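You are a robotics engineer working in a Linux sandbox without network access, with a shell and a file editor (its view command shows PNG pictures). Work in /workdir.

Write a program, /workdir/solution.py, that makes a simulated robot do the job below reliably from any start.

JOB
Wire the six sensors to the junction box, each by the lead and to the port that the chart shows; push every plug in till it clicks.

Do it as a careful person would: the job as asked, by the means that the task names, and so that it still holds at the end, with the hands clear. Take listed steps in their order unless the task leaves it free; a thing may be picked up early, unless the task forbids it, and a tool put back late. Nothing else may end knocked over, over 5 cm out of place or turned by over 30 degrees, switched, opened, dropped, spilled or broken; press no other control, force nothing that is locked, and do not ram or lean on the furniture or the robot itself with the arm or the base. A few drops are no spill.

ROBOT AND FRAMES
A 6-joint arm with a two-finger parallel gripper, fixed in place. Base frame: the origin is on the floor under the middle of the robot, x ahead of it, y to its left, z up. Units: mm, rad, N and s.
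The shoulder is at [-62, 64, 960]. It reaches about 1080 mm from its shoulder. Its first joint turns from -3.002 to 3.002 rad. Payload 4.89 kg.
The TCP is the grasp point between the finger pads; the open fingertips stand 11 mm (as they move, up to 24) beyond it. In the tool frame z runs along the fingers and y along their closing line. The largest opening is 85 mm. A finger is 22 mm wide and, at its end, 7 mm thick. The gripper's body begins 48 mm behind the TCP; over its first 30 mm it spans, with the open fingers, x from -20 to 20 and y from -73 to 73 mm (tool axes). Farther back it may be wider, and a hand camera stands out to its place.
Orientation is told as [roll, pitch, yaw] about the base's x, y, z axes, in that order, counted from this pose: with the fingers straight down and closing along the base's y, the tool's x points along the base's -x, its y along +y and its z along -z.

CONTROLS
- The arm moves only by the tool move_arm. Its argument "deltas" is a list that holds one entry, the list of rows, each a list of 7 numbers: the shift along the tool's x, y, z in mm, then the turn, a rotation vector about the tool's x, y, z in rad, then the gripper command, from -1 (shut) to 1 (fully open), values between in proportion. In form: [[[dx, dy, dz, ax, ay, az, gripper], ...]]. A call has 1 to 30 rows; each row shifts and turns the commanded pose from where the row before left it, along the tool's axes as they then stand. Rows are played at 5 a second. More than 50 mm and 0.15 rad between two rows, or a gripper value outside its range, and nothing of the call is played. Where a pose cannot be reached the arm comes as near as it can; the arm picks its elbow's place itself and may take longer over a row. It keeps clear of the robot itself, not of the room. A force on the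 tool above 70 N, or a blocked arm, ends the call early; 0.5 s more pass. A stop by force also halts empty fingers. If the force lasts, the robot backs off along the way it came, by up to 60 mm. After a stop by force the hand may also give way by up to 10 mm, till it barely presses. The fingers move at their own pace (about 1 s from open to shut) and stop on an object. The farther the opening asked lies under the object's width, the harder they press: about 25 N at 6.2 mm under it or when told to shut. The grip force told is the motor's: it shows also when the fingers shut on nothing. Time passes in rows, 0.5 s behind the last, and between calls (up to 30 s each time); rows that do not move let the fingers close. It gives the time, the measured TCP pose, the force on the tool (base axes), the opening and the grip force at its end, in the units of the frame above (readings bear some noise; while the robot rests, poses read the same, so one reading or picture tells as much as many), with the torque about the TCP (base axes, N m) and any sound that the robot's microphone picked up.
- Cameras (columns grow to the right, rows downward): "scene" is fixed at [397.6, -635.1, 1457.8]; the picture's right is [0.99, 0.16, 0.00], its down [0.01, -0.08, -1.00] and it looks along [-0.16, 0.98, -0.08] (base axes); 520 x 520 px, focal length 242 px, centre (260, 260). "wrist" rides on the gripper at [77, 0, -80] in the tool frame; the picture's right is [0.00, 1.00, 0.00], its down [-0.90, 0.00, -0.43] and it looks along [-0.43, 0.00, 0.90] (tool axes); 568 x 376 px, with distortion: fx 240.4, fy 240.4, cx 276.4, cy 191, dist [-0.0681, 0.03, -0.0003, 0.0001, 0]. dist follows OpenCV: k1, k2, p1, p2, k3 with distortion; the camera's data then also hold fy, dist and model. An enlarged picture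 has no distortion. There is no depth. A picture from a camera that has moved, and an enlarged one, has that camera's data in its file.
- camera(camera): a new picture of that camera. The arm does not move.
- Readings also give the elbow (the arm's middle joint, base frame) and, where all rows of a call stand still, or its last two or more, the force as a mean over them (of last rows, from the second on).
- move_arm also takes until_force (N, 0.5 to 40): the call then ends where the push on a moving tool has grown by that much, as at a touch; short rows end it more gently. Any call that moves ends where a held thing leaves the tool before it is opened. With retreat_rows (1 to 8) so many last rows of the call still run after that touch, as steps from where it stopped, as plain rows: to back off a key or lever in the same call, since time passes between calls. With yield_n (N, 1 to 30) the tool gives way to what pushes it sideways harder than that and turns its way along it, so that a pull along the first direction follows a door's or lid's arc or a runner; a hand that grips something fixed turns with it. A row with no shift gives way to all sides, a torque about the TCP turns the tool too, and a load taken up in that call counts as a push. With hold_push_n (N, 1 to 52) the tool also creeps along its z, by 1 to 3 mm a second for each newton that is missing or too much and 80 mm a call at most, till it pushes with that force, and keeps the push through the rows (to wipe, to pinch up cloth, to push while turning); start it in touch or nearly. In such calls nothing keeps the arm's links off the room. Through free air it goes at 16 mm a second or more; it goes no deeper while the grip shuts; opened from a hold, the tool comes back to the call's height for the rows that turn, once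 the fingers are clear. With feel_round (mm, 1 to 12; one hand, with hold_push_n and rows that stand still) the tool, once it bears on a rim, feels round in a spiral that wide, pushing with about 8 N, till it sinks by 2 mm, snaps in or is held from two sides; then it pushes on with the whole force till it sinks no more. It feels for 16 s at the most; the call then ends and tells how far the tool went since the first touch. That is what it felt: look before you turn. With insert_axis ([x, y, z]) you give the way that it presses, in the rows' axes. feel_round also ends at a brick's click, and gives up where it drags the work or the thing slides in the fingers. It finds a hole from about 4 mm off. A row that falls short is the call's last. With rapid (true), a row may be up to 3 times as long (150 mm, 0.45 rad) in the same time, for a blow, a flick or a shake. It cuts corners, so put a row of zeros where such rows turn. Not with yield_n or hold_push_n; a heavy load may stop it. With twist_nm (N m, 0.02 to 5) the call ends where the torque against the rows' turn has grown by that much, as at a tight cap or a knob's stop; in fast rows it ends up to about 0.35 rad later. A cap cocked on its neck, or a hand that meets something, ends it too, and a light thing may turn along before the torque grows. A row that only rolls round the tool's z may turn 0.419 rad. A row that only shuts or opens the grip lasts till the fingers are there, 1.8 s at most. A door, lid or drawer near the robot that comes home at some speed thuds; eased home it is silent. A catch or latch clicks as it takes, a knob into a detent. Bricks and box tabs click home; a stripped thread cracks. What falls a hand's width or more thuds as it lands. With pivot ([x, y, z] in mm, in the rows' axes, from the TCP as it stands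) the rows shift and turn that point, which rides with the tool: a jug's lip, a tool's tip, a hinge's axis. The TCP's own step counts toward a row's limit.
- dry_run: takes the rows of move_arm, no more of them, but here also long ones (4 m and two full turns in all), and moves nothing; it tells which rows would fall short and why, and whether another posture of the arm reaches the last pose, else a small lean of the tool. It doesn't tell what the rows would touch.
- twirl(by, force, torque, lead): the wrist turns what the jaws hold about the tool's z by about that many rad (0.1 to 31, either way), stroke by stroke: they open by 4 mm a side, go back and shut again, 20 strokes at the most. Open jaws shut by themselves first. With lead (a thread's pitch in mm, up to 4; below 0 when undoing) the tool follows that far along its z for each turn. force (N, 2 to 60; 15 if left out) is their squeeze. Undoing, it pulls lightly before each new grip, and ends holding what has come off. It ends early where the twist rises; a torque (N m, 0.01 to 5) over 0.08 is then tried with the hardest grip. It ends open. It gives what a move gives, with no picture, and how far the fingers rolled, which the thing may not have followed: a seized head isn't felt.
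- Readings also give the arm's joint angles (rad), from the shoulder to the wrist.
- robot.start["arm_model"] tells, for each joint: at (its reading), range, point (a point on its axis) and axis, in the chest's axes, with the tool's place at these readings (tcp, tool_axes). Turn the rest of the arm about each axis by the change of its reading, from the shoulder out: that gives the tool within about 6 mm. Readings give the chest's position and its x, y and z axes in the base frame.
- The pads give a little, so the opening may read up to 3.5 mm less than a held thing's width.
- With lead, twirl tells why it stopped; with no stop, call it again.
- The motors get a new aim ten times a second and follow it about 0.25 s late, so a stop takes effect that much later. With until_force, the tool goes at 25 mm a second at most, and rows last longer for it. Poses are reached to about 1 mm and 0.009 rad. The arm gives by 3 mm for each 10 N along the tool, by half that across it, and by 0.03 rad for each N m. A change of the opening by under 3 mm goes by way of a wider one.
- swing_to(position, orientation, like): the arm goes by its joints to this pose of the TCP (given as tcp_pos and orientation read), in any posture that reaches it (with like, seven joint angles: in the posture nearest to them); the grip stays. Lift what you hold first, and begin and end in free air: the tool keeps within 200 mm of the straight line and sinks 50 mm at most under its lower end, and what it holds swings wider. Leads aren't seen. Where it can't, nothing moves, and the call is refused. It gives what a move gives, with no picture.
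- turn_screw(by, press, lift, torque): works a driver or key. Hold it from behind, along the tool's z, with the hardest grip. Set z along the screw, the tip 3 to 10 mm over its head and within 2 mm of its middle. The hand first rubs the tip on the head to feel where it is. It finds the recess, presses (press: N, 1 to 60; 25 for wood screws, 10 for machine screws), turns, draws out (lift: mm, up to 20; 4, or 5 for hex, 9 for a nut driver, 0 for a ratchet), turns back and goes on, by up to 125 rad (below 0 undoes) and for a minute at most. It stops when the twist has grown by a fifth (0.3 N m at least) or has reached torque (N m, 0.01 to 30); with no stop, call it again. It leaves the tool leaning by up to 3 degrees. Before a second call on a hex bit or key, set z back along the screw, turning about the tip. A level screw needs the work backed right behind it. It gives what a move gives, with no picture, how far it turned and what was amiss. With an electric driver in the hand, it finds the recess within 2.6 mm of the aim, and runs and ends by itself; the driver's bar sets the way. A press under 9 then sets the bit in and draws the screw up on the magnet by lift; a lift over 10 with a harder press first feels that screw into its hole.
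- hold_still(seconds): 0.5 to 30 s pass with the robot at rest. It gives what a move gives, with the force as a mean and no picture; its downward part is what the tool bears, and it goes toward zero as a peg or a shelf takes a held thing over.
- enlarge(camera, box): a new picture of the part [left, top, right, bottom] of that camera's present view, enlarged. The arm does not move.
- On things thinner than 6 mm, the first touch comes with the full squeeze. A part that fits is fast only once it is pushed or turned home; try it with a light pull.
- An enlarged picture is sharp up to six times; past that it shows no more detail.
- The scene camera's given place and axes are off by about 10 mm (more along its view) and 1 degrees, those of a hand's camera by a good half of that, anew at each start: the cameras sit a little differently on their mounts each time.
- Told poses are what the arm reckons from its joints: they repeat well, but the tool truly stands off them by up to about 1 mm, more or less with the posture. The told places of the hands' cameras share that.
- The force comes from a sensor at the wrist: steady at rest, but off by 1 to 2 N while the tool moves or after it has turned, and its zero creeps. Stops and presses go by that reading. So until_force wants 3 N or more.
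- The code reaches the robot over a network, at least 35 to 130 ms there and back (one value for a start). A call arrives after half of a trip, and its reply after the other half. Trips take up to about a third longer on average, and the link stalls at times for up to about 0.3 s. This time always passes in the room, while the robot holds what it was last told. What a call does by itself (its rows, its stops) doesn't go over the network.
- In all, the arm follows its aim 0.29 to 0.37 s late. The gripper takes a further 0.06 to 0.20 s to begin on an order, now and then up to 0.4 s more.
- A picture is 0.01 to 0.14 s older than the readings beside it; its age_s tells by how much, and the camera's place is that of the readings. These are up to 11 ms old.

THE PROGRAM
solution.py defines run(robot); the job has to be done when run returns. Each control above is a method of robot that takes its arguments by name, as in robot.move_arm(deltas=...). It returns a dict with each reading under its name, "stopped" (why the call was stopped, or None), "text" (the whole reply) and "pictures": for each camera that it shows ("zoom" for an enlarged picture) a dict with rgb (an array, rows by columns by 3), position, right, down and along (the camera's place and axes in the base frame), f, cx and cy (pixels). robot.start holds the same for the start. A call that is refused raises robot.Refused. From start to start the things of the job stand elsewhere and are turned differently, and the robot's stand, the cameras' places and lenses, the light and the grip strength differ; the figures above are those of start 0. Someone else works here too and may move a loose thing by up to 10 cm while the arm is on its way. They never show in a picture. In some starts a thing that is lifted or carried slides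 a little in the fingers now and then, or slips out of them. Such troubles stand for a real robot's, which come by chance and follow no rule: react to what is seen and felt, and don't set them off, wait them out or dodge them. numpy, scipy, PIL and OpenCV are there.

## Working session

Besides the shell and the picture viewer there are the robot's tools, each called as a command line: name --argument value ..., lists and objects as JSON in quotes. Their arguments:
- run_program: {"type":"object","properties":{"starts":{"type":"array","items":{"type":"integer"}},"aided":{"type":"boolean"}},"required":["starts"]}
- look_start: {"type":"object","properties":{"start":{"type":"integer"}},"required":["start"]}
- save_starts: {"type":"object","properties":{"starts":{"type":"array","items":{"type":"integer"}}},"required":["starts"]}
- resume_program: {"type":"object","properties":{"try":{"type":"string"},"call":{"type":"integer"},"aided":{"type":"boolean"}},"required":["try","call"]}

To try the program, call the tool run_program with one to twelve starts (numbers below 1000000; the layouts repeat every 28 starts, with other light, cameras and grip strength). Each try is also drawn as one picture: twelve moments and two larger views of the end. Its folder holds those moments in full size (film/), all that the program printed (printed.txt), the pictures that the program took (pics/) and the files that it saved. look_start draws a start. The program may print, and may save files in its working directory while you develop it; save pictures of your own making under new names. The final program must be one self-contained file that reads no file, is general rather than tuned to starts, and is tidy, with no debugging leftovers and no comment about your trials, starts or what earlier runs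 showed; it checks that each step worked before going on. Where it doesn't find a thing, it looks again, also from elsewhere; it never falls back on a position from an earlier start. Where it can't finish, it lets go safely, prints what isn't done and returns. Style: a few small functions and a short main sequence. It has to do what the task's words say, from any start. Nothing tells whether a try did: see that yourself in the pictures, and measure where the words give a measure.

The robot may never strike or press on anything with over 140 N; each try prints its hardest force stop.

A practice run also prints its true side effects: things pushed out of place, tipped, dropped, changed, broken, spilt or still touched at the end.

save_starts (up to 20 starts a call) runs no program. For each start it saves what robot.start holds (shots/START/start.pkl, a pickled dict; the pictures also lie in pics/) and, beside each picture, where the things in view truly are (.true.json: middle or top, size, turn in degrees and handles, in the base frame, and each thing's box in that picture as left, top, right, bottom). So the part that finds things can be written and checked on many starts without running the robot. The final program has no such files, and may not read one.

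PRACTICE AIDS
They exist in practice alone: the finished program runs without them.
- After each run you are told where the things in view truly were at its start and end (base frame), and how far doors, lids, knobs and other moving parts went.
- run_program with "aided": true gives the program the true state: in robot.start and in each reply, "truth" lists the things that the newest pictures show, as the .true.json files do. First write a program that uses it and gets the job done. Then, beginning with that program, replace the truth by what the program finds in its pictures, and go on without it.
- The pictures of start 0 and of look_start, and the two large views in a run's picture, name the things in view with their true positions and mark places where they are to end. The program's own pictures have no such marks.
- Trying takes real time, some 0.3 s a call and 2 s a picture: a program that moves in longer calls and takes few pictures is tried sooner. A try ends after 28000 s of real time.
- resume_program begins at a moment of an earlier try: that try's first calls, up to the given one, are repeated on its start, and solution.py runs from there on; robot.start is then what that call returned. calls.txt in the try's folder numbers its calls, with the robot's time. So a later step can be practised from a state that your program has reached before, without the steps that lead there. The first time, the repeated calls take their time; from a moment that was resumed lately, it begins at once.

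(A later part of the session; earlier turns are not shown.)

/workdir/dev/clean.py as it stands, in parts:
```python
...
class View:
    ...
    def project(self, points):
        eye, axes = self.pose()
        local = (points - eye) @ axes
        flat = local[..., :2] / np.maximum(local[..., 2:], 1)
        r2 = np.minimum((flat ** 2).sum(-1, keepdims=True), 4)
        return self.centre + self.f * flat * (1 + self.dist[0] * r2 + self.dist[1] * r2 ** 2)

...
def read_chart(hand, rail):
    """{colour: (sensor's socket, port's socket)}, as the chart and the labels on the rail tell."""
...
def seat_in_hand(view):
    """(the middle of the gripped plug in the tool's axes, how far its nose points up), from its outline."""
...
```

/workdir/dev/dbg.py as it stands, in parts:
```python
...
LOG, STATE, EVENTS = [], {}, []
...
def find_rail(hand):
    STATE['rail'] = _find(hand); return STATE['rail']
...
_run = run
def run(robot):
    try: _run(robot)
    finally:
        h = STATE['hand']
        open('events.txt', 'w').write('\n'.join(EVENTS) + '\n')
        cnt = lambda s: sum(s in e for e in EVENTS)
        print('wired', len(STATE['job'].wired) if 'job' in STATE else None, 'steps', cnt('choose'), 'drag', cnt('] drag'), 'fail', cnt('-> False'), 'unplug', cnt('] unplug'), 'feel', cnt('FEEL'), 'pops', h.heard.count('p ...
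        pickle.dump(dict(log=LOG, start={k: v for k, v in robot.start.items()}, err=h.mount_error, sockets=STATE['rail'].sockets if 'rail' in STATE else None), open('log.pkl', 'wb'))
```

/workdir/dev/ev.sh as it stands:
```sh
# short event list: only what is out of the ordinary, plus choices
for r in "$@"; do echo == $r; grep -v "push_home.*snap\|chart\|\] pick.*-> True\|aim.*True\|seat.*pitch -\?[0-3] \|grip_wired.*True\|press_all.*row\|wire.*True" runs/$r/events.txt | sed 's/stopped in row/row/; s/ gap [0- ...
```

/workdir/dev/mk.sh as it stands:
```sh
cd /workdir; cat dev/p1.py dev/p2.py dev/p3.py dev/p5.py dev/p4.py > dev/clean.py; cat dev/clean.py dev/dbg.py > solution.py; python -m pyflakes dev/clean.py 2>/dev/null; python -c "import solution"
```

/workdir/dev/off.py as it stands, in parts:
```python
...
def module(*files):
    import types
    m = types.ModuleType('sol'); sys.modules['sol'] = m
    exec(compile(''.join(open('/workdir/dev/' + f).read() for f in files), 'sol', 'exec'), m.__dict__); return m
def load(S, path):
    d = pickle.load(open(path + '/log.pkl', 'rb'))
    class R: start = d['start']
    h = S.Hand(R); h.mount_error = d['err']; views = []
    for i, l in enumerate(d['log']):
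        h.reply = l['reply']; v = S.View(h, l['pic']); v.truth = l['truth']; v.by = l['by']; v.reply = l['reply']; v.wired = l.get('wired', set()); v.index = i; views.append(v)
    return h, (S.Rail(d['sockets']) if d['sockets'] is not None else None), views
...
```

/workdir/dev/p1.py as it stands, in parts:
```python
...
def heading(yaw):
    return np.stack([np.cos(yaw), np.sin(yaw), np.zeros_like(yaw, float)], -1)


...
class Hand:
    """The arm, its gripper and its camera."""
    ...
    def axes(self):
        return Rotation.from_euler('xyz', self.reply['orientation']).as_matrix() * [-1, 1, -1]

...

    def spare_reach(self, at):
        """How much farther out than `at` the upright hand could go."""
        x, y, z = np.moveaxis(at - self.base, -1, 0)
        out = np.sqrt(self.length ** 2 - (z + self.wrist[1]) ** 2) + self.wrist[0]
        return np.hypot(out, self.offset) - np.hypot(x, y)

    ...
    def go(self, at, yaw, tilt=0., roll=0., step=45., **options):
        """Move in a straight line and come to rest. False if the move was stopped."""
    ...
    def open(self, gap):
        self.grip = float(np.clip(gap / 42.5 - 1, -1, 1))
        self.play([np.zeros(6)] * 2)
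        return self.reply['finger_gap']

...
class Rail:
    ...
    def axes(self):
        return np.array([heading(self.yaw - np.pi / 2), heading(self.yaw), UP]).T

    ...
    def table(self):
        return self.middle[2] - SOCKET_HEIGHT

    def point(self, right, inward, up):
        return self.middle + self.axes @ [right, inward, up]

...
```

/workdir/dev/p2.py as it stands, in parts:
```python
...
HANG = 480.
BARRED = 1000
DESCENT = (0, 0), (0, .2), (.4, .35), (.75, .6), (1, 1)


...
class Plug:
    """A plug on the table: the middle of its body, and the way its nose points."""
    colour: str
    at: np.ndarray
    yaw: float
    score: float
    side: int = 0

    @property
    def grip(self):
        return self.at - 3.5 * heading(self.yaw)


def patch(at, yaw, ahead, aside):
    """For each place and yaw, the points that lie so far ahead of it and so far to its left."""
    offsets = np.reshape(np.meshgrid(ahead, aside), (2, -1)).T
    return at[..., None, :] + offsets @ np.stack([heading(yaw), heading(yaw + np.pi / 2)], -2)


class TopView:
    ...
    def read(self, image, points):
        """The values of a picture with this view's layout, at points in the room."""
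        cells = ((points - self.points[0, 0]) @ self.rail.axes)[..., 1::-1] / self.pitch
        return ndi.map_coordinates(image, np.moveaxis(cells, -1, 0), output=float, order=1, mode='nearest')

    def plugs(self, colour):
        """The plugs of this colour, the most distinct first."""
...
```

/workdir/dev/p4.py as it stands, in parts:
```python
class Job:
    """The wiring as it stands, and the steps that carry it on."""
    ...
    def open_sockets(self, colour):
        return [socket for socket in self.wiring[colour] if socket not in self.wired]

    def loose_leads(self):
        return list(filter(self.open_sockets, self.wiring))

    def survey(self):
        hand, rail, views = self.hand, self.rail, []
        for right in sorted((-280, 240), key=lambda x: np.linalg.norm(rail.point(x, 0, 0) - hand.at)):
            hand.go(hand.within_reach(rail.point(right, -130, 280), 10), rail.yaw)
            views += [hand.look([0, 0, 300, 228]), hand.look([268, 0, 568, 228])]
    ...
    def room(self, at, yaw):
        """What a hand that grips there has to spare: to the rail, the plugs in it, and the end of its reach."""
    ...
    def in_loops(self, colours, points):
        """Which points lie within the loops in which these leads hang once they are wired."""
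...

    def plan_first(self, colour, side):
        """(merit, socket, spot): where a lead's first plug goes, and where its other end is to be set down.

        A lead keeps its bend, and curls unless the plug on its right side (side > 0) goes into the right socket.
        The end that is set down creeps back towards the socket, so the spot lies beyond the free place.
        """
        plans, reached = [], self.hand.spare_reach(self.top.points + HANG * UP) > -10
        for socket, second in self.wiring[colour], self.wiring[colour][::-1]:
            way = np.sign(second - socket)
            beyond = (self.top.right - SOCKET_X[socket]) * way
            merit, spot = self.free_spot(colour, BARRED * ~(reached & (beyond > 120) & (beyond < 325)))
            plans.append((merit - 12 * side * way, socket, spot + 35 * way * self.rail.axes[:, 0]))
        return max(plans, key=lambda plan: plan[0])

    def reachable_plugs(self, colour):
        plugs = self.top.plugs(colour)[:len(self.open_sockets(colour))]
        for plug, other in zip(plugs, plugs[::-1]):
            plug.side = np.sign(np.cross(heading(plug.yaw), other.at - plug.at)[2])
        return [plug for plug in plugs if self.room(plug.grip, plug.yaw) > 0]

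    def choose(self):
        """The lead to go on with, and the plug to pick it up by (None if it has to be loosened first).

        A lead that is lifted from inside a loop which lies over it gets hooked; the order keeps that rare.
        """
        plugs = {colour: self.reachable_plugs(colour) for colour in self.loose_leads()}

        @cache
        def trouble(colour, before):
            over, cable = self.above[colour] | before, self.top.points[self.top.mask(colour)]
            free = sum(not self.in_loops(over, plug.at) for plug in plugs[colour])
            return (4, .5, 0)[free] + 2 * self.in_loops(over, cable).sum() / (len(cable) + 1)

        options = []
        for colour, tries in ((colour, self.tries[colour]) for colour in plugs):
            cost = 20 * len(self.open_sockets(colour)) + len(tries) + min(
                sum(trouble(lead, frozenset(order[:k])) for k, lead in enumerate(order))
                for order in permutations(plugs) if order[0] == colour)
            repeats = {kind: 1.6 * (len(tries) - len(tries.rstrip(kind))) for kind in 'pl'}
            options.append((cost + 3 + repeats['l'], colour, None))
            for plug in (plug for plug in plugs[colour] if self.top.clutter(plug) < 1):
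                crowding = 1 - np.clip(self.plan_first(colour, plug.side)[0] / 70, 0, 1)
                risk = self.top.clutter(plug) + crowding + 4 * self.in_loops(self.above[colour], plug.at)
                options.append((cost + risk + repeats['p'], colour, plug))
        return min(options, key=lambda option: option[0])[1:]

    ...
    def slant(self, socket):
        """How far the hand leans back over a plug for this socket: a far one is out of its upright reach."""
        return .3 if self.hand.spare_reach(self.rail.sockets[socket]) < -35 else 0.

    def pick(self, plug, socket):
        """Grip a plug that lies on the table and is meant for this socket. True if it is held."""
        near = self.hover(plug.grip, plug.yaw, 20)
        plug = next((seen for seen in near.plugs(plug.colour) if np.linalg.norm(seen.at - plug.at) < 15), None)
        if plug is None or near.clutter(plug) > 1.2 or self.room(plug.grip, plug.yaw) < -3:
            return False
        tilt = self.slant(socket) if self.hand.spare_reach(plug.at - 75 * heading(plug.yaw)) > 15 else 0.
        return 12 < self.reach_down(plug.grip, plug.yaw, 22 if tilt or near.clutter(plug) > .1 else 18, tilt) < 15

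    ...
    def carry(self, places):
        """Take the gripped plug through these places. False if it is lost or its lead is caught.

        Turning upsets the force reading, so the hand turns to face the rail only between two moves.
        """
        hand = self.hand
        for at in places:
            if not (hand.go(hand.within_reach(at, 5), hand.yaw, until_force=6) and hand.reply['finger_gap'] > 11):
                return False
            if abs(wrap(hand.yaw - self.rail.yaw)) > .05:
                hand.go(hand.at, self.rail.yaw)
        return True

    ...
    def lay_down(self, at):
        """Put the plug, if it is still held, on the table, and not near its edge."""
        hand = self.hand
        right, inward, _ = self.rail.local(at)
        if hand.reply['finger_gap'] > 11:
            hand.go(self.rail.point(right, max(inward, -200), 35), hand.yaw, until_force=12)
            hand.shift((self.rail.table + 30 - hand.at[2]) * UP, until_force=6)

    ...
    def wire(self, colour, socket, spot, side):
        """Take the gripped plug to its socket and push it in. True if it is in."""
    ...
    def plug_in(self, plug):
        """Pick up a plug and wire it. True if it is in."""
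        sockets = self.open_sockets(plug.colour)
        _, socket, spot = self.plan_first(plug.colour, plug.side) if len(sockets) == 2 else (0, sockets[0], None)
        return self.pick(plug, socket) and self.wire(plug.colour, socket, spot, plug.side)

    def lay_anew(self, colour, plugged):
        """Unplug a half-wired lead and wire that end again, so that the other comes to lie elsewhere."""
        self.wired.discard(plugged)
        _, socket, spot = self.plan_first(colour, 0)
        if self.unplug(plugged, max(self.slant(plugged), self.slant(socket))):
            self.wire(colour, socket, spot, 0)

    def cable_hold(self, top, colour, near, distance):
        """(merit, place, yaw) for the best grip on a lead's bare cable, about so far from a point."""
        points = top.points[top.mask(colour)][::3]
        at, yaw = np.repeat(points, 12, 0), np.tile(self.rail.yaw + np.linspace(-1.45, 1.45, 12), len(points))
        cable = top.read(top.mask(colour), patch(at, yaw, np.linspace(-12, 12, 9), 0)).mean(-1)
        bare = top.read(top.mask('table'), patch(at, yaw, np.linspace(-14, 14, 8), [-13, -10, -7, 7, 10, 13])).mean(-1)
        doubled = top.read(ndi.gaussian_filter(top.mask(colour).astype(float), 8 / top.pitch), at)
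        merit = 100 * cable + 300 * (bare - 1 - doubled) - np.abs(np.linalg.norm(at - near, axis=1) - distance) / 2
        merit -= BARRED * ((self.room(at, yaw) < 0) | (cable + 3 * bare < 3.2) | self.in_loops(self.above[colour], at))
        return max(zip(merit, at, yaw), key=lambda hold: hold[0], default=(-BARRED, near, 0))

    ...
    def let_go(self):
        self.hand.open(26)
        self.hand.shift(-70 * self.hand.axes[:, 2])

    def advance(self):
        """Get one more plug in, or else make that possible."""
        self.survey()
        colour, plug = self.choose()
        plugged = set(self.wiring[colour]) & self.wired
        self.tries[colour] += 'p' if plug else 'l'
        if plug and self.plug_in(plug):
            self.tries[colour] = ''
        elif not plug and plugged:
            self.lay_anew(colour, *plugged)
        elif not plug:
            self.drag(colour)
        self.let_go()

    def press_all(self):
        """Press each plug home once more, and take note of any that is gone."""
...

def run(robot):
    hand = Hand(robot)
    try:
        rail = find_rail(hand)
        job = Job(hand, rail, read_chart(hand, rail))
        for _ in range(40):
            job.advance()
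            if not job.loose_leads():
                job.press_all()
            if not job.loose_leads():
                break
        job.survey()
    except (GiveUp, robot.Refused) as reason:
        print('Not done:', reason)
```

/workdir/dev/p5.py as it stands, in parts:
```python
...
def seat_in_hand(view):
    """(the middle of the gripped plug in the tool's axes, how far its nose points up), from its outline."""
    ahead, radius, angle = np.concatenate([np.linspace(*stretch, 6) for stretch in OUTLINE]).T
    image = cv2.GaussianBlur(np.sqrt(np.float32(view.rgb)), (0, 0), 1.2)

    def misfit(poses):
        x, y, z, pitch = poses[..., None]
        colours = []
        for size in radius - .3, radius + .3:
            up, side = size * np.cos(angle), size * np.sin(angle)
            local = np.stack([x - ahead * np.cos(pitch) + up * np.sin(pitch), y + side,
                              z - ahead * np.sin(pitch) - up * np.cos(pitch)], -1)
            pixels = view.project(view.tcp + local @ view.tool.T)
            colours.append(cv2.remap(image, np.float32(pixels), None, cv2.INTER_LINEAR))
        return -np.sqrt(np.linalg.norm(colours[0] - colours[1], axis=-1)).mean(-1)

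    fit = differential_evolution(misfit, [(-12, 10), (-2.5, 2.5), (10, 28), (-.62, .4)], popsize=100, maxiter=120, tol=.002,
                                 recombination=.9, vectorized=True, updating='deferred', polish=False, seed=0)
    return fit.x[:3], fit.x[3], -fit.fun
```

```bash
cd /workdir && sh dev/ev.sh 016_start10 | head -40; sh dev/ev.sh 016_start1 016_start0 016_start13 016_start2 | grep -v "^\[v[0-9]* t[0-9]*\] \(plan\|[a-z]* [+-]\)" | head -60; cat dev/first.py
```

```text
== 016_start10
[v16 t40] purple -1[ 149. -118.]/79 s1.02
[v17 t56] plan [ 299. -200.]
[v22 t128] purple +0[ 220. -226.]/-104 s1.20
[v28 t177] white +1[ -88. -193.]/109 s1.08
[v29 t192] plan [ 32. -200.]
[v34 t265] white +0[ 55. -192.]/69 s1.17
[v40 t310] blue +1[-175. -230.]/-81 s1.17
[v41 t324] plan [-339. -143.]
[v46 t402] blue +0[-322. -120.]/73 s1.21
[v52 t449] yellow +1[ 15. -148.]/-66 s1.04
[v53 t462] plan [-459. -159.]
[v54 t535] seat [-1.2 0.6 23.2] pitch 4 clear 2.08
[v58 t552] yellow +0[-434. -154.]/92 s1.19
[v64 t603] green None
[v65 t616] reach_down [-306.3 -78.6 -10.2] F [ 0.2 -0.7 0.2] gap 14.0 row 10: F much 
[v65 t616] drag green -> False
[v69 t625] red None
[v70 t636] reach_down [ 270.3 -172.3 -20.8] F [ 0.4 -0.8 1.2] gap 14.0 row 14: F much 
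[v70 t649] drag red -> True gap 2.4 Fmax 1.1
[v74 t658] red +1[ 344. -104.]/53 s1.19
[v75 t673] plan [-380. -161.]
[v80 t769] red +0[-362. -158.]/99 s1.21
[v86 t815] green None
[v86 t815] drag green -> False
[v90 t824] green None
[v90 t824] drag green -> False
[v94 t833] green None
[v94 t833] drag green -> False
[v98 t842] green None
[v98 t842] drag green -> False
[v102 t851] green None
[v102 t851] drag green -> False
[v106 t860] green None
[v106 t860] drag green -> False
[v110 t869] green None
[v110 t869] drag green -> False
[v114 t878] green None
[v114 t878] drag green -> False
[v118 t887] green None
== 016_start1
[v24 t159] seat [-2.2 0.4 18.9] pitch 5 clear 1.90
[v36 t302] seat [-1.6 0.4 17.3] pitch 5 clear 2.09
[v42 t385] seat [-1.1 0.5 22.3] pitch 4 clear 1.96
[v48 t431] seat [-2.3 0.2 21. ] pitch 10 clear 1.89
[v74 t632] red None
[v75 t644] reach_down [ 384.5 -100.8 -20.6] F [-0. 0.7 0.7] gap 14.3 row 14: F much 
[v75 t658] drag red -> True gap 3.7 Fmax 0.8
[v91 t826] green None
[v92 t839] reach_down [-350.4 -101.3 -20.7] F [-0. 0.2 0.4] gap 14.3 row 14: F much 
[v92 t854] drag green -> True gap 2.7 Fmax 0.9
== 016_start0
[v66 t649] seat [-1.3 1.2 15.6] pitch 8 clear 1.86
[v66 t656] push_home [ 20.6 -18. 15.8] F [ 0.5 -1. -1. ] gap 13.2 row 16: F much 
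[v76 t718] red None
[v77 t743] drag red -> True gap 3.1 Fmax 2.8
== 016_start13
[v60 t586] seat [ 3.1 0.3 10. ] pitch -12 clear 1.84
[v60 t592] push_home [175.3 -27.6 11.2] F [-0.6 -0.9 2.8] gap 14.0 row 9: F much a 
[v76 t747] red None
[v77 t774] drag red -> True gap 2.9 Fmax 2.7
== 016_start2
[v60 t572] seat [ 2.6 0.4 10. ] pitch -11 clear 1.92
[v60 t578] push_home [-175. -26.6 11.8] F [-0.1 -0.1 1.5] gap 13.3 row 11: F much 
[v76 t758] yellow None
[v77 t770] reach_down [-238.2 -189.6 -20. ] F [-0.8 -0.2 0.7] gap 14.4 row 14: F much 
[v77 t789] drag yellow -> True gap 3.2 Fmax 2.1
[v82 t811] reach_down [-313.6 -187.9 -15.2] F [ 0. 0.1 -0.4] gap 20.5 row 12: F much 
# usage: first.py cols scale run[:v] ...  renders the survey that ends at view v (default 16)
import sys; sys.path.insert(0,'dev')
from off import *
import cv2
S = module('clean.py'); ims = []; cols, sc = int(sys.argv[1]), float(sys.argv[2])
for a in sys.argv[3:]:
    r, e = (a.split(':') + [16])[:2]; e = int(e)
    h, rail, V = load(S, 'runs/' + r)
    P = S.grid(np.r_[rail.point(0,-130,0)[:2], rail.table+7], rail.axes[:,0], -rail.axes[:,1], 560, 190, 1/sc)
    im = np.zeros(P.shape, np.uint8); near = np.full(P.shape[:2], 1e9)
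    for v in V[e-(3 if r[:3] == '007' else 4):e]:
        px = v.project(P); ok = (px > 1).all(-1) & (px < np.array(v.rgb.shape[1::-1]) - 2).all(-1)
        d = np.linalg.norm(P - v.pose()[0], axis=-1); b = ok & (d < near)
        im[b] = np.clip(v.sample(P), 0, 255)[b]; near[b] = d[b]
    im = im[..., ::-1].copy(); cv2.putText(im, a, (4, 16), 0, .6, (0,255,255), 2); ims.append(im)
while len(ims) % cols: ims.append(ims[0]*0)
cv2.imwrite('o.png', np.vstack([np.hstack(ims[i:i+cols]) for i in range(0, len(ims), cols)]))
```

```bash
cd /workdir && python dev/first.py 1 1.0 016_start8:16 016_start8:22 016_start10:16 016_start10:64
```

```text
(no output)
```

View /workdir/o.png

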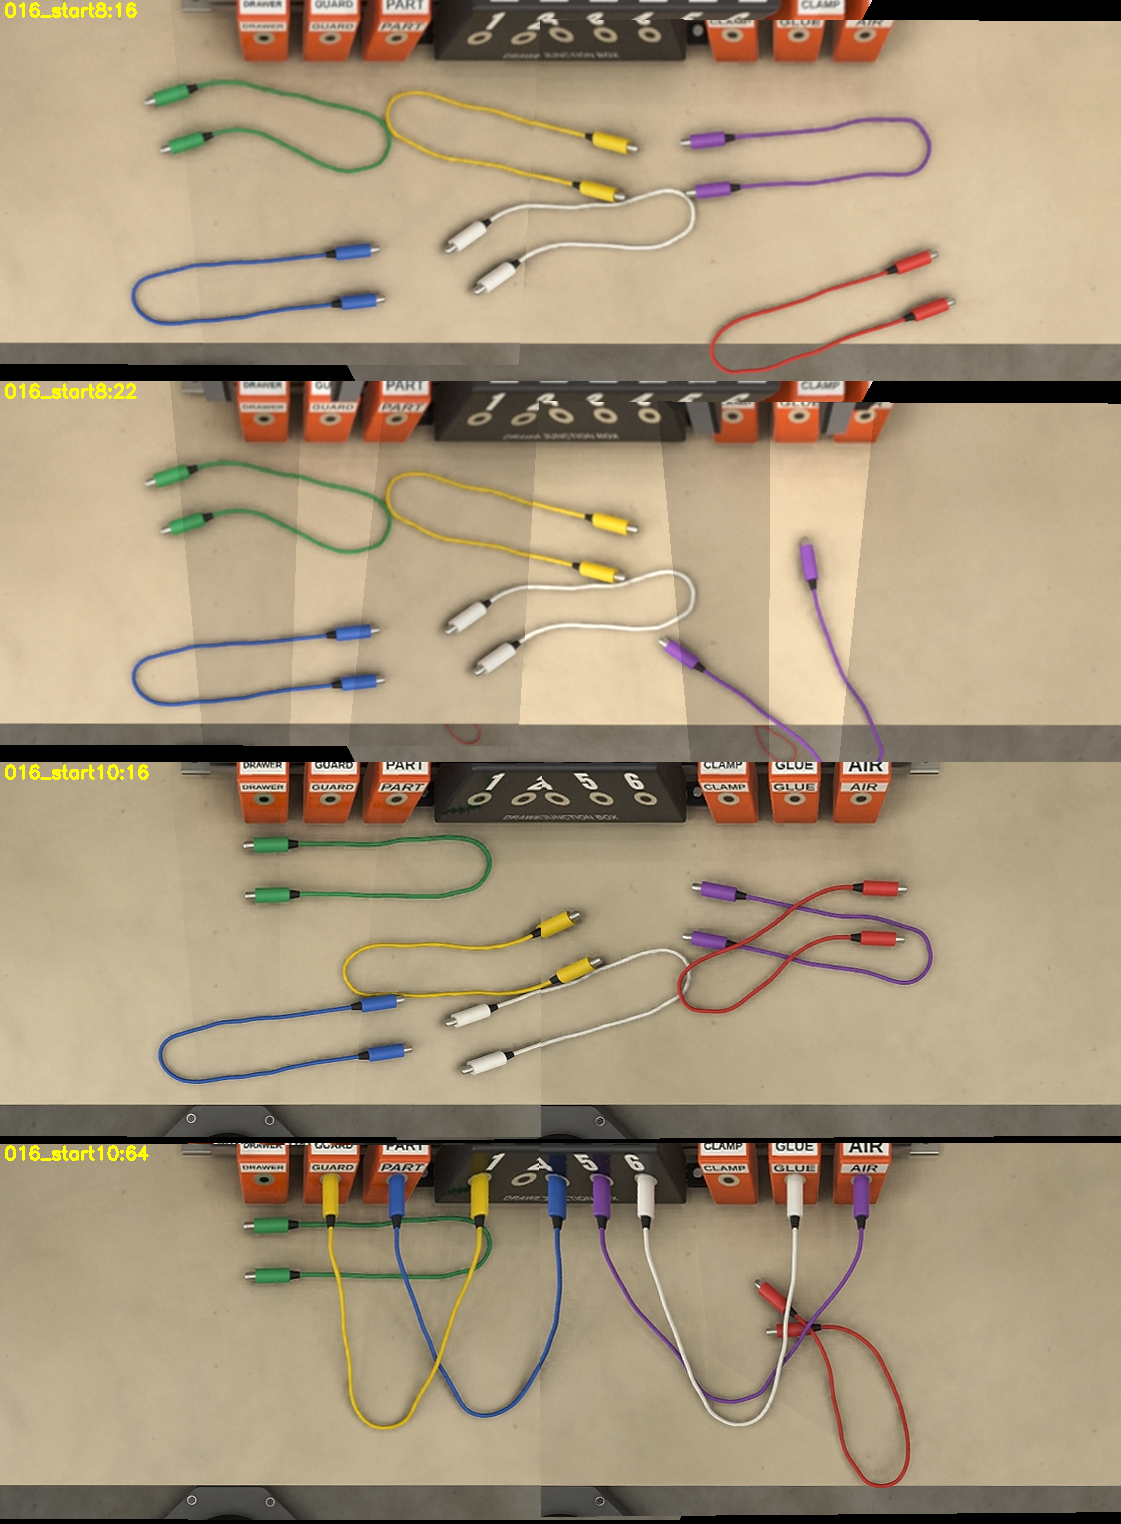

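```bash
cd /workdir && cat dev/ih.py; grep -n "v5[89]\|v60" runs/016_start13/events.txt runs/016_start2/events.txt | cut -c1-200; python dev/ih.py 3 0.8 016_start13:58 016_start13:59 016_start2:58 016_start2:59 016_start0:65 016_start8:17
```

```text
# usage: ih.py cols scale run:v run:v ...   (v = log count after the picture, as printed in events)
import sys; sys.path.insert(0,'dev')
from off import *
import cv2
S = module('clean.py'); cols, sc = int(sys.argv[1]), float(sys.argv[2]); ims = []; C = {}
for a in sys.argv[3:]:
    r, v = a.split(':')
    if r not in C: C[r] = load(S, 'runs/' + r)
    V = C[r][2][int(v) - 1]
    im = cv2.resize(V.rgb[::-1, ::-1, ::-1], (int(568*sc), int(376*sc)), interpolation=cv2.INTER_AREA); cv2.putText(im, a, (4, 16), 0, .5, (0,255,255), 1); ims.append(im)
while len(ims) % cols: ims.append(ims[0]*0)
cv2.imwrite('o.png', np.vstack([np.hstack(ims[i:i+cols]) for i in range(0, len(ims), cols)]))
runs/016_start13/events.txt:48:[v58 t556] choose  -> green +0[  80. -192.]/-67 s1.13 gap 26.0 Fmax 0.0
runs/016_start13/events.txt:49:[v59 t569] pick +0[  80. -192.]/-67 s1.13 9 -> True gap 13.7 Fmax 0.4
runs/016_start13/events.txt:50:[v60 t586] seat [ 3.1  0.3 10. ] pitch -12 clear 1.84
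runs/016_start13/events.txt:51:[v60 t589] aim 9 -> True gap 13.7 Fmax 1.1
runs/016_start13/events.txt:52:[v60 t592]      push_home [175.3 -27.6  11.2] F [-0.6 -0.9  2.8] gap 14.0  stopped in row 9: F much a 
runs/016_start13/events.txt:53:[v60 t606]      push_home [173.4 -20.8  15.8] F [ 1.6 -0.7  0.2] gap 13.7 snap stopped in row 3: it sank and bears again, or is held from t FEEL the tool went since the 
runs/016_start13/events.txt:54:[v60 t606] wire green 9 None 0.00 -> True gap 13.7 Fmax 0.0
runs/016_start2/events.txt:48:[v58 t544] choose  -> blue +0[-120. -166.]/48 s1.18 gap 25.9 Fmax 0.0
runs/016_start2/events.txt:49:[v59 t557] pick +0[-120. -166.]/48 s1.18 2 -> True gap 14.0 Fmax 0.5
runs/016_start2/events.txt:50:[v60 t572] seat [ 2.6  0.4 10. ] pitch -11 clear 1.92
runs/016_start2/events.txt:51:[v60 t576] aim 2 -> True gap 13.7 Fmax 1.3
runs/016_start2/events.txt:52:[v60 t578]      push_home [-175.   -26.6   11.8] F [-0.1 -0.1  1.5] gap 13.3  stopped in row 11: F much  
runs/016_start2/events.txt:53:[v60 t588]      push_home [-175.5  -20.6   15.6] F [ 0.2 -0.9  0.8] gap 13.3 snap stopped in row 3: it sank and bears again, or is held from t FEEL the tool went since th
runs/016_start2/events.txt:54:[v60 t588] wire blue 2 None 0.00 -> True gap 13.3 Fmax 0.0
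```

View /workdir/o.png

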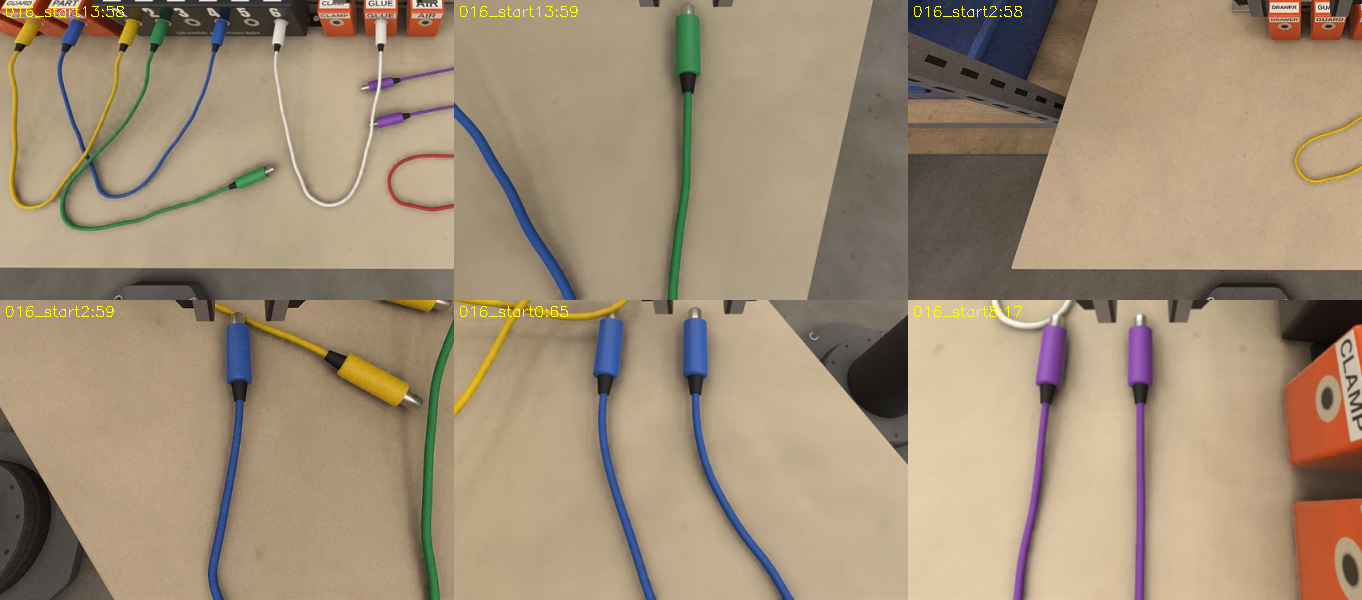

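```bash
cd /workdir && cat dev/off.py; cat > dev/fit.py <<'E'
# usage: fit.py cols run:v ... draws the in-hand fit
import sys; sys.path.insert(0,'dev')
from off import *
import cv2
S = module('clean.py'); cols = int(sys.argv[1]); ims = []; C = {}
for a in sys.argv[2:]:
    r, v = a.split(':')
    if r not in C: C[r] = load(S, 'runs/' + r)
    V = C[r][2][int(v) - 1]
    seat, pitch, cl = S.seat_in_hand(V)
    ahead, radius, angle = np.concatenate([np.linspace(*s, 6) for s in S.OUTLINE]).T
    x, y, z = seat; up, side = radius * np.cos(angle), radius * np.sin(angle)
    local = np.stack([x - ahead * np.cos(pitch) + up * np.sin(pitch), y + side, z - ahead * np.sin(pitch) - up * np.cos(pitch)], -1)
    im = V.rgb[..., ::-1].copy()
    for p in V.project(V.tcp + local @ V.tool.T): cv2.circle(im, tuple(np.int32(p.round())), 1, (0, 0, 255), -1)
    im = im[::-1, ::-1][:, 120:450].copy(); cv2.putText(im, '%s %s %.0f %.2f' % (a[4:], seat.round(1), np.degrees(pitch), cl), (4, 16), 0, .42, (0,255,255), 1); ims.append(im)
while len(ims) % cols: ims.append(ims[0]*0)
cv2.imwrite('o.png', np.vstack([np.hstack(ims[i:i+cols]) for i in range(0, len(ims), cols)]))
E
python dev/fit.py 4 016_start13:60 016_start2:60 016_start0:66 016_start8:87 016_start1:48 016_start8:24 016_start8:76 016_start8:81
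```

```text
import pickle, sys, importlib.util, numpy as np, glob
np.set_printoptions(precision=2, suppress=True, linewidth=170)
def module(*files):
    import types
    m = types.ModuleType('sol'); sys.modules['sol'] = m
    exec(compile(''.join(open('/workdir/dev/' + f).read() for f in files), 'sol', 'exec'), m.__dict__); return m
def load(S, path):
    d = pickle.load(open(path + '/log.pkl', 'rb'))
    class R: start = d['start']
    h = S.Hand(R); h.mount_error = d['err']; views = []
    for i, l in enumerate(d['log']):
        h.reply = l['reply']; v = S.View(h, l['pic']); v.truth = l['truth']; v.by = l['by']; v.reply = l['reply']; v.wired = l.get('wired', set()); v.index = i; views.append(v)
    return h, (S.Rail(d['sockets']) if d['sockets'] is not None else None), views
PAL = np.array([(220,30,30),(240,220,0),(30,60,255),(0,170,60),(160,40,220),(255,255,255),(255,130,0),(120,120,120),(0,0,0),(190,170,130),(60,40,40)],np.uint8)
def draw(S, T, plugs=(), sc=1):
    import cv2
    im = cv2.resize(PAL[T.kinds], None, fx=sc, fy=sc, interpolation=cv2.INTER_NEAREST)
    def px(p): return tuple((((p - T.points[0,0]) @ T.rail.axes)[:2] / T.pitch * sc + sc/2).astype(int).tolist())
    for p in plugs:
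        cv2.line(im, px(p.at), px(p.at + 35 * S.heading(p.yaw)), (0,255,255), 1); cv2.circle(im, px(p.at), 2, (0,255,255), -1)
    return im[::-1, :, ::-1].copy()
```

View /workdir/o.png

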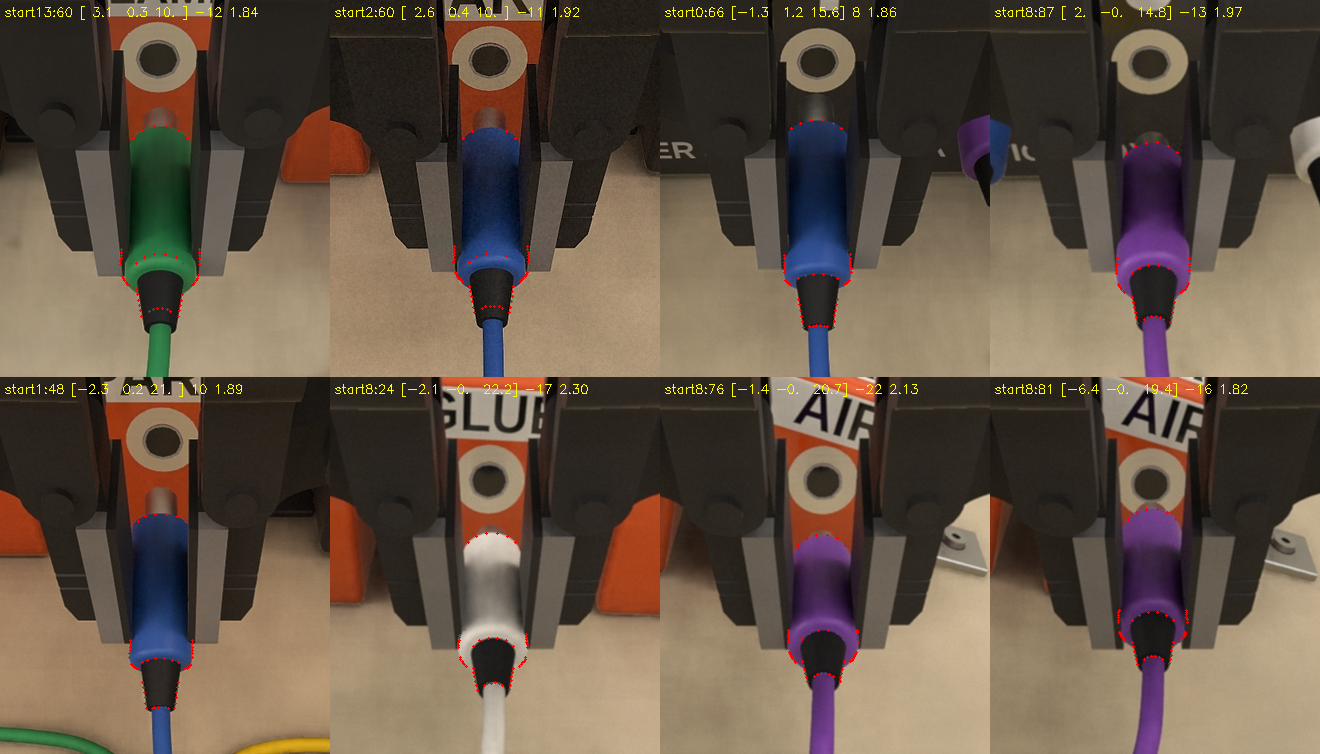

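```bash
cd /workdir && cat > dev/c7.py <<'E'
import sys; sys.path.insert(0,'dev')
from off import *
import cv2, time
from scipy.optimize import differential_evolution as de
S = module('clean.py')
from multiprocessing import Pool
def one(r):
    out = []
    h, rail, V = load(S, r)
    for v in V:
        if 'aim' not in v.by: continue
        res = []
        t = time.process_time()
        res.append(S.seat_in_hand(v)); t = time.process_time() - t
        orig = S.differential_evolution
        for seed, kw in ((1, dict(strategy='rand1bin', popsize=60, maxiter=300)), (2, dict())):
            S.differential_evolution = lambda f, b, **k: de(f, b, **{**k, 'seed': seed, **kw})
            res.append(S.seat_in_hand(v))
        S.differential_evolution = orig
        best = max(res, key=lambda r: r[2])
        bad = [abs(x[1] - best[1]) > .05 or np.linalg.norm(x[0] - best[0]) > 1.5 for x in res]
        if any(bad): out.append('%s:%d t%.1f ' % (r[5:], v.index + 1, t) + ' | '.join('%s %.0f %.2f' % (x[0].round(1), np.degrees(x[1]), x[2]) for x in res))
    return out, sum('aim' in v.by for v in V)
with Pool(6) as p:
    for o, n in p.map(one, sorted(glob.glob('runs/016_start*')) + sorted(glob.glob('runs/015_start*'))):
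        print(n, *o, sep='\n  ')
E
nproc; time python dev/c7.py
```

```text
2
12
12
10
12
  016_start13:60 t0.2 [ 3.1  0.3 10. ] -12 1.84 | [-2.5  0.3 17.9] -1 2.08 | [-2.6  0.3 17.9] -0 2.08
12
  016_start2:60 t0.3 [ 2.6  0.4 10. ] -11 1.92 | [-2.3  0.2 17.6] -0 2.13 | [-2.3  0.2 17.6] -0 2.13
12
14
  015_start2:94 t0.3 [ 4.7  0.5 10. ] -29 1.71 | [-5.3  0.2 17.6] -1 1.84 | [-5.3  0.2 17.6] -1 1.84
12
12
12
12
12
real	0m51.050s
user	1m39.569s
sys	0m1.328s
```

```bash
cd /workdir && cp dev/p4.py dev/p4_v6.py && python - <<'E'
import re
def sub(f, a, b):
    s = open(f).read(); assert s.count(a) == 1, (f, a, s.count(a)); open(f, 'w').write(s.replace(a, b))
sub('dev/p5.py', """    fit = differential_evolution(misfit, [(-12, 10), (-2.5, 2.5), (10, 28), (-.62, .4)], popsize=100, maxiter=120, tol=.002,
                                 recombination=.9, vectorized=True, updating='deferred', polish=False, seed=0)
""", """    fit = differential_evolution(misfit, [(-12, 10), (-2.5, 2.5), (10, 28), (-.62, .4)], strategy='rand1bin', popsize=60,
                                 maxiter=300, tol=.002, recombination=.9, vectorized=True, updating='deferred',
                                 polish=False, seed=0)
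""")
sub('dev/p1.py', '''    def spare_reach(self, at):''', '''    @property
    def holds_plug(self):
        return self.grip == -1 and self.reply['finger_gap'] > 11

    def spare_reach(self, at):''')
f = 'dev/p4.py'
sub(f, '''        return list(filter(self.open_sockets, self.wiring))

    def survey(self):
        hand, rail, views = self.hand, self.rail, []
        for right in sorted((-280, 240), key=lambda x: np.linalg.norm(rail.point(x, 0, 0) - hand.at)):
''', '''        """The leads that are still to be wired, but for those that have been given up."""
        return [colour for colour in self.wiring if self.open_sockets(colour) and len(self.tries[colour]) < MOST_TRIES]

    def survey(self, stations=(-280, 240)):
        """Look down on the table from these places along the rail."""
        hand, rail, views = self.hand, self.rail, []
        for right in sorted(stations, key=lambda x: np.linalg.norm(rail.point(x, 0, 0) - hand.at)):
''')
sub(f, '''    def plan_first(self, colour, side):''', '''    def plan_first(self, colour, side=0, may_slant=True):''')
sub(f, '''            plans.append((merit - 12 * side * way, socket, spot + 35 * way * self.rail.axes[:, 0]))''',
'''            merit -= 12 * side * way + 100 * (self.slant(socket) > 0 and not may_slant)
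            plans.append((merit, socket, spot + 35 * way * self.rail.axes[:, 0]))''')
sub(f, '''            plug.side = np.sign(np.cross(heading(plug.yaw), other.at - plug.at)[2])
''', '''            plug.side = np.sign(np.cross(heading(plug.yaw), other.at - plug.at)[2])
            plug.may_slant = self.hand.spare_reach(plug.at - 75 * heading(plug.yaw)) > 15
''')
sub('dev/p2.py', '''    side: int = 0
''', '''    side: int = 0
    may_slant: bool = False
''')
sub(f, '''        A lead that is lifted from inside a loop which lies over it gets hooked; the order keeps that rare.
''', '''        A lead that is lifted from inside a loop which lies over it gets hooked, and one that lies at the
        table's edge may be swept off; the order keeps both rare.
''')
sub(f, '''            return (4, .5, 0)[free] + 2 * self.in_loops(over, cable).sum() / (len(cable) + 1)
''', '''            at_edge = np.sum(np.abs(self.rail.local(cable)[1] + 280) < 6) > 10
            return (4, .5, 0)[free] + 2 * self.in_loops(over, cable).sum() / (len(cable) + 1) + at_edge * len(before) / 3
''')
sub(f, '''            options.append((cost + 3 + repeats['l'], colour, None))''', '''            options.append((cost + 3 * bool(plugs[colour]) + repeats['l'], colour, None))''')
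sub(f, '''self.plan_first(colour, plug.side)[0] / 70''', '''self.plan_first(colour, plug.side, plug.may_slant)[0] / 70''')
sub(f, '''    def pick(self, plug, socket):
        """Grip a plug that lies on the table and is meant for this socket. True if it is held."""''', '''    def pick(self, plug, tilt):
        """Grip a plug that lies on the table. True if it is held."""''')
sub(f, '''        tilt = self.slant(socket) if self.hand.spare_reach(plug.at - 75 * heading(plug.yaw)) > 15 else 0.
''', '')
sub(f, '''until_force=6) and hand.reply['finger_gap'] > 11):''', '''until_force=6) and hand.holds_plug):''')
sub(f, '''        if hand.reply['finger_gap'] > 11:
            hand.go(self.rail.point(right''', '''        if hand.holds_plug:
            hand.go(self.rail.point(right''')
sub(f, '''        sockets = self.open_sockets(plug.colour)
        _, socket, spot = self.plan_first(plug.colour, plug.side) if len(sockets) == 2 else (0, sockets[0], None)
        return self.pick(plug, socket) and self.wire(plug.colour, socket, spot, plug.side)
''', '''        (socket, *second), spot = self.open_sockets(plug.colour), None
        if second:
            _, socket, spot = self.plan_first(plug.colour, plug.side, plug.may_slant)
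        return self.pick(plug, self.slant(socket) * plug.may_slant) and self.wire(plug.colour, socket, spot, plug.side)
''')
sub(f, "self.plan_first(colour, 0)", "self.plan_first(colour)")
sub(f, '''        merit -= BARRED * ((self.room(at, yaw) < 0) | (cable + 3 * bare < 3.2) | self.in_loops(self.above[colour], at))
''', '''        blocked = top.read(top.bulky, patch(at, yaw, [-12, 0, 12], [-11, 0, 11])).any(-1) | (self.room(at, yaw) < 0)
        merit -= BARRED * (blocked | (cable + 3 * bare < 3.2)) + 200 * self.in_loops(self.above[colour], at)
''')
sub(f, '''        self.survey()
        colour, plug = self.choose()
''', '''        self.survey()
        if not all(map(self.top.plugs, self.loose_leads())):
            self.survey((-450, -120, 120, 450))
        colour, plug = self.choose()
''')
s = open(f).read()
s = s[:s.index('\n\ndef run(robot):')] + '''
    def withdraw(self):
        """Put down what is still held, take the hand away and tell what is left undone."""
        if self.hand.holds_plug:
            self.lay_down(self.hand.at)
            self.let_go()
        self.hand.go(self.rail.point(0, -130, 280), self.rail.yaw)
        for colour in filter(self.open_sockets, self.wiring):
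            print(f'Not done: {len(self.open_sockets(colour))} of the plugs of the {colour} lead could not be put in.')


def run(robot):
    hand = Hand(robot)
    try:
        rail = find_rail(hand)
        job = Job(hand, rail, read_chart(hand, rail))
    except (GiveUp, robot.Refused) as reason:
        print('Nothing is wired:', reason)
        return
    try:
        for _ in range(MOST_STEPS):
            job.advance()
            if not job.loose_leads():
                job.press_all()
            if not job.loose_leads():
                break
    except robot.Refused as reason:
        print('Stopped early:', reason)
    job.withdraw()
'''
open(f, 'w').write(s)
sub('dev/p2.py', 'BARRED = 1000\n', 'BARRED = 1000\nMOST_TRIES, MOST_STEPS = 10, 60\n')
sub('dev/dbg.py', '''    try: _run(robot)
''', '''    try:
        _run(robot)
        if 'job' in STATE: STATE['job'].survey()
''')
E
sh dev/mk.sh; cat dev/c5.py dev/c6.py
```

```text
import sys; sys.path.insert(0,'dev')
from off import *
import time
S = module('clean.py')
W = {'red': (0, 5), 'yellow': (1, 3), 'blue': (2, 6), 'green': (9, 4), 'white': (10, 8), 'purple': (11, 7)}
for r in sys.argv[1:]:
    h, rail, V = load(S, 'runs/'+r)
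    loc = lambda p: ((p - rail.middle) @ rail.axes)[:2].round().astype(int).tolist()
    job = S.Job(h, rail, W); print(r)
    job.top = T = S.TopView(V[13 if r[:3]=='007' else 12:16], rail, rail.point(0,-120,0), (640,220), 1.4)
    P = {c: T.plugs(c) for c in W}; T.plugs = lambda c: P[c]
    print('  clutter', {c: [round(T.clutter(p),2) for p in P[c][:2]] for c in W})
    while job.loose_leads():
        t=time.time(); c, pl = job.choose()
        print('  ', c, pl and (loc(pl.at), int(pl.side), 'BURIED' if job.in_loops(job.above[c], pl.at) else ''), 'cov %.2f' % job.in_loops(job.above[c], T.points[T.mask(c)]).mean(), pl and (lambda p: (round(p[0]), p[1], loc(p[2])))(job.plan_first(c, pl.side)), '%.1fs' % (time.time()-t))
        job.wired |= set(W[c]); T.kinds[T.mask(c)] = 9
        for p in P[c]: T.kinds[np.linalg.norm(T.points - p.at, axis=-1) < 32] = 9
        T.bulky = S.ndi.grey_opening(~T.mask('table'), 6)
        for o in job.loose_leads(): job.above[o].add(c)
# offline drag plans: run:v:colour ...
import sys; sys.path.insert(0,'dev')
from off import *
import cv2, time
S = module('clean.py'); ims=[]; C={}
W = {'red': (0, 5), 'yellow': (1, 3), 'blue': (2, 6), 'green': (9, 4), 'white': (10, 8), 'purple': (11, 7)}
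for a in sys.argv[1:]:
    r, v, c = a.split(':'); v=int(v)
    if r not in C: C[r]=load(S,'runs/'+r)
    h, rail, V = C[r]; job = S.Job(h, rail, W); job.wired=set(V[v-1].wired)
    job.above[c]={o for o in W if not job.open_sockets(o)}
    job.top = T = S.TopView(V[v-4:v], rail, rail.point(0,-120,0), (640,220), 1.4)
    P=T.plugs(c)[:2]; im=draw(S,T,P,1); t=time.time()
    px=lambda p:(int((rail.local(p)[0]+640)/1.4), int((100-rail.local(p)[1])/1.4))
    plans=[job.plan_drag(c,p.at) for p in P]
    print(a, 'clutter',[round(float(T.clutter(p)),2) for p in P], 'merits',[round(p[0]) for p in plans], '%.1fs'%(time.time()-t))
    if plans:
        m,at,yaw,pull=max(plans,key=lambda p:p[0]); cv2.arrowedLine(im,px(at),px(at+pull),(0,0,0),2,tipLength=.1); cv2.circle(im,px(at),5,(0,0,0),1)
    im=im[50:300,60:860].copy(); cv2.putText(im,a,(4,16),0,.6,(0,255,255),2); ims.append(cv2.resize(im,None,fx=.8,fy=.8,interpolation=cv2.INTER_AREA))
while len(ims)%2: ims.append(ims[0]*0)
cv2.imwrite('o.png', np.vstack([np.hstack(ims[i:i+2]) for i in range(0, len(ims), 2)]))
```

```bash
cd /workdir && python dev/c5.py 016_start{8,10,0,1,2,13} 015_start{3,5,7,9} 013_start4 011_start{6,12} 2>&1 | grep -v clutter | awk '/start/{printf "\n%s:",$1; next} {printf " %s%s%s", $1, ($2=="None"?"(DRAG)":""), (/BURIED/?"(BURIED)":"")}'; echo; python dev/c6.py 016_start8:16:red 016_start10:16:green 016_start10:16:red 016_start0:16:red 016_start1:16:red 016_start2:16:red 016_start13:16:red 016_start10:64:green 015_start9:16:red 015_start3:16:red
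```

```text
016_start8: red(DRAG) purple white blue yellow green
016_start10: purple white blue yellow green(DRAG) red
016_start0: purple white yellow blue green red(DRAG)
016_start1: purple white blue yellow green red(DRAG)
016_start2: purple white green blue red(DRAG) yellow(DRAG)
016_start13: white purple blue yellow green red(DRAG)
015_start3: purple white blue red(DRAG) yellow green
015_start5: blue yellow purple white green red
015_start7: yellow purple green red(DRAG) blue white(DRAG)
015_start9: yellow red purple white green blue(DRAG)
013_start4: yellow white blue green red purple
011_start6: yellow red purple white blue green
011_start12: white yellow blue red green purple
016_start8:16:red clutter [0.0, 0.0] merits [87, 82] 0.3s
016_start10:16:green clutter [0.0, 0.0] merits [-13, -9] 0.3s
016_start10:16:red clutter [0.0, 0.15] merits [58, 68] 0.3s
016_start0:16:red clutter [0.0, 0.0] merits [79, 68] 0.3s
016_start1:16:red clutter [0.0, 0.0] merits [62, 53] 0.3s
016_start2:16:red clutter [0.0, 0.0] merits [27, 48] 0.3s
016_start13:16:red clutter [0.0, 0.0] merits [84, 93] 0.3s
016_start10:64:green clutter [0.0, 0.0] merits [-918, -925] 0.4s
015_start9:16:red clutter [0.0, 0.43] merits [77, 81] 0.3s
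015_start3:16:red clutter [0.0, 0.0] merits [13, 25] 0.3s
```

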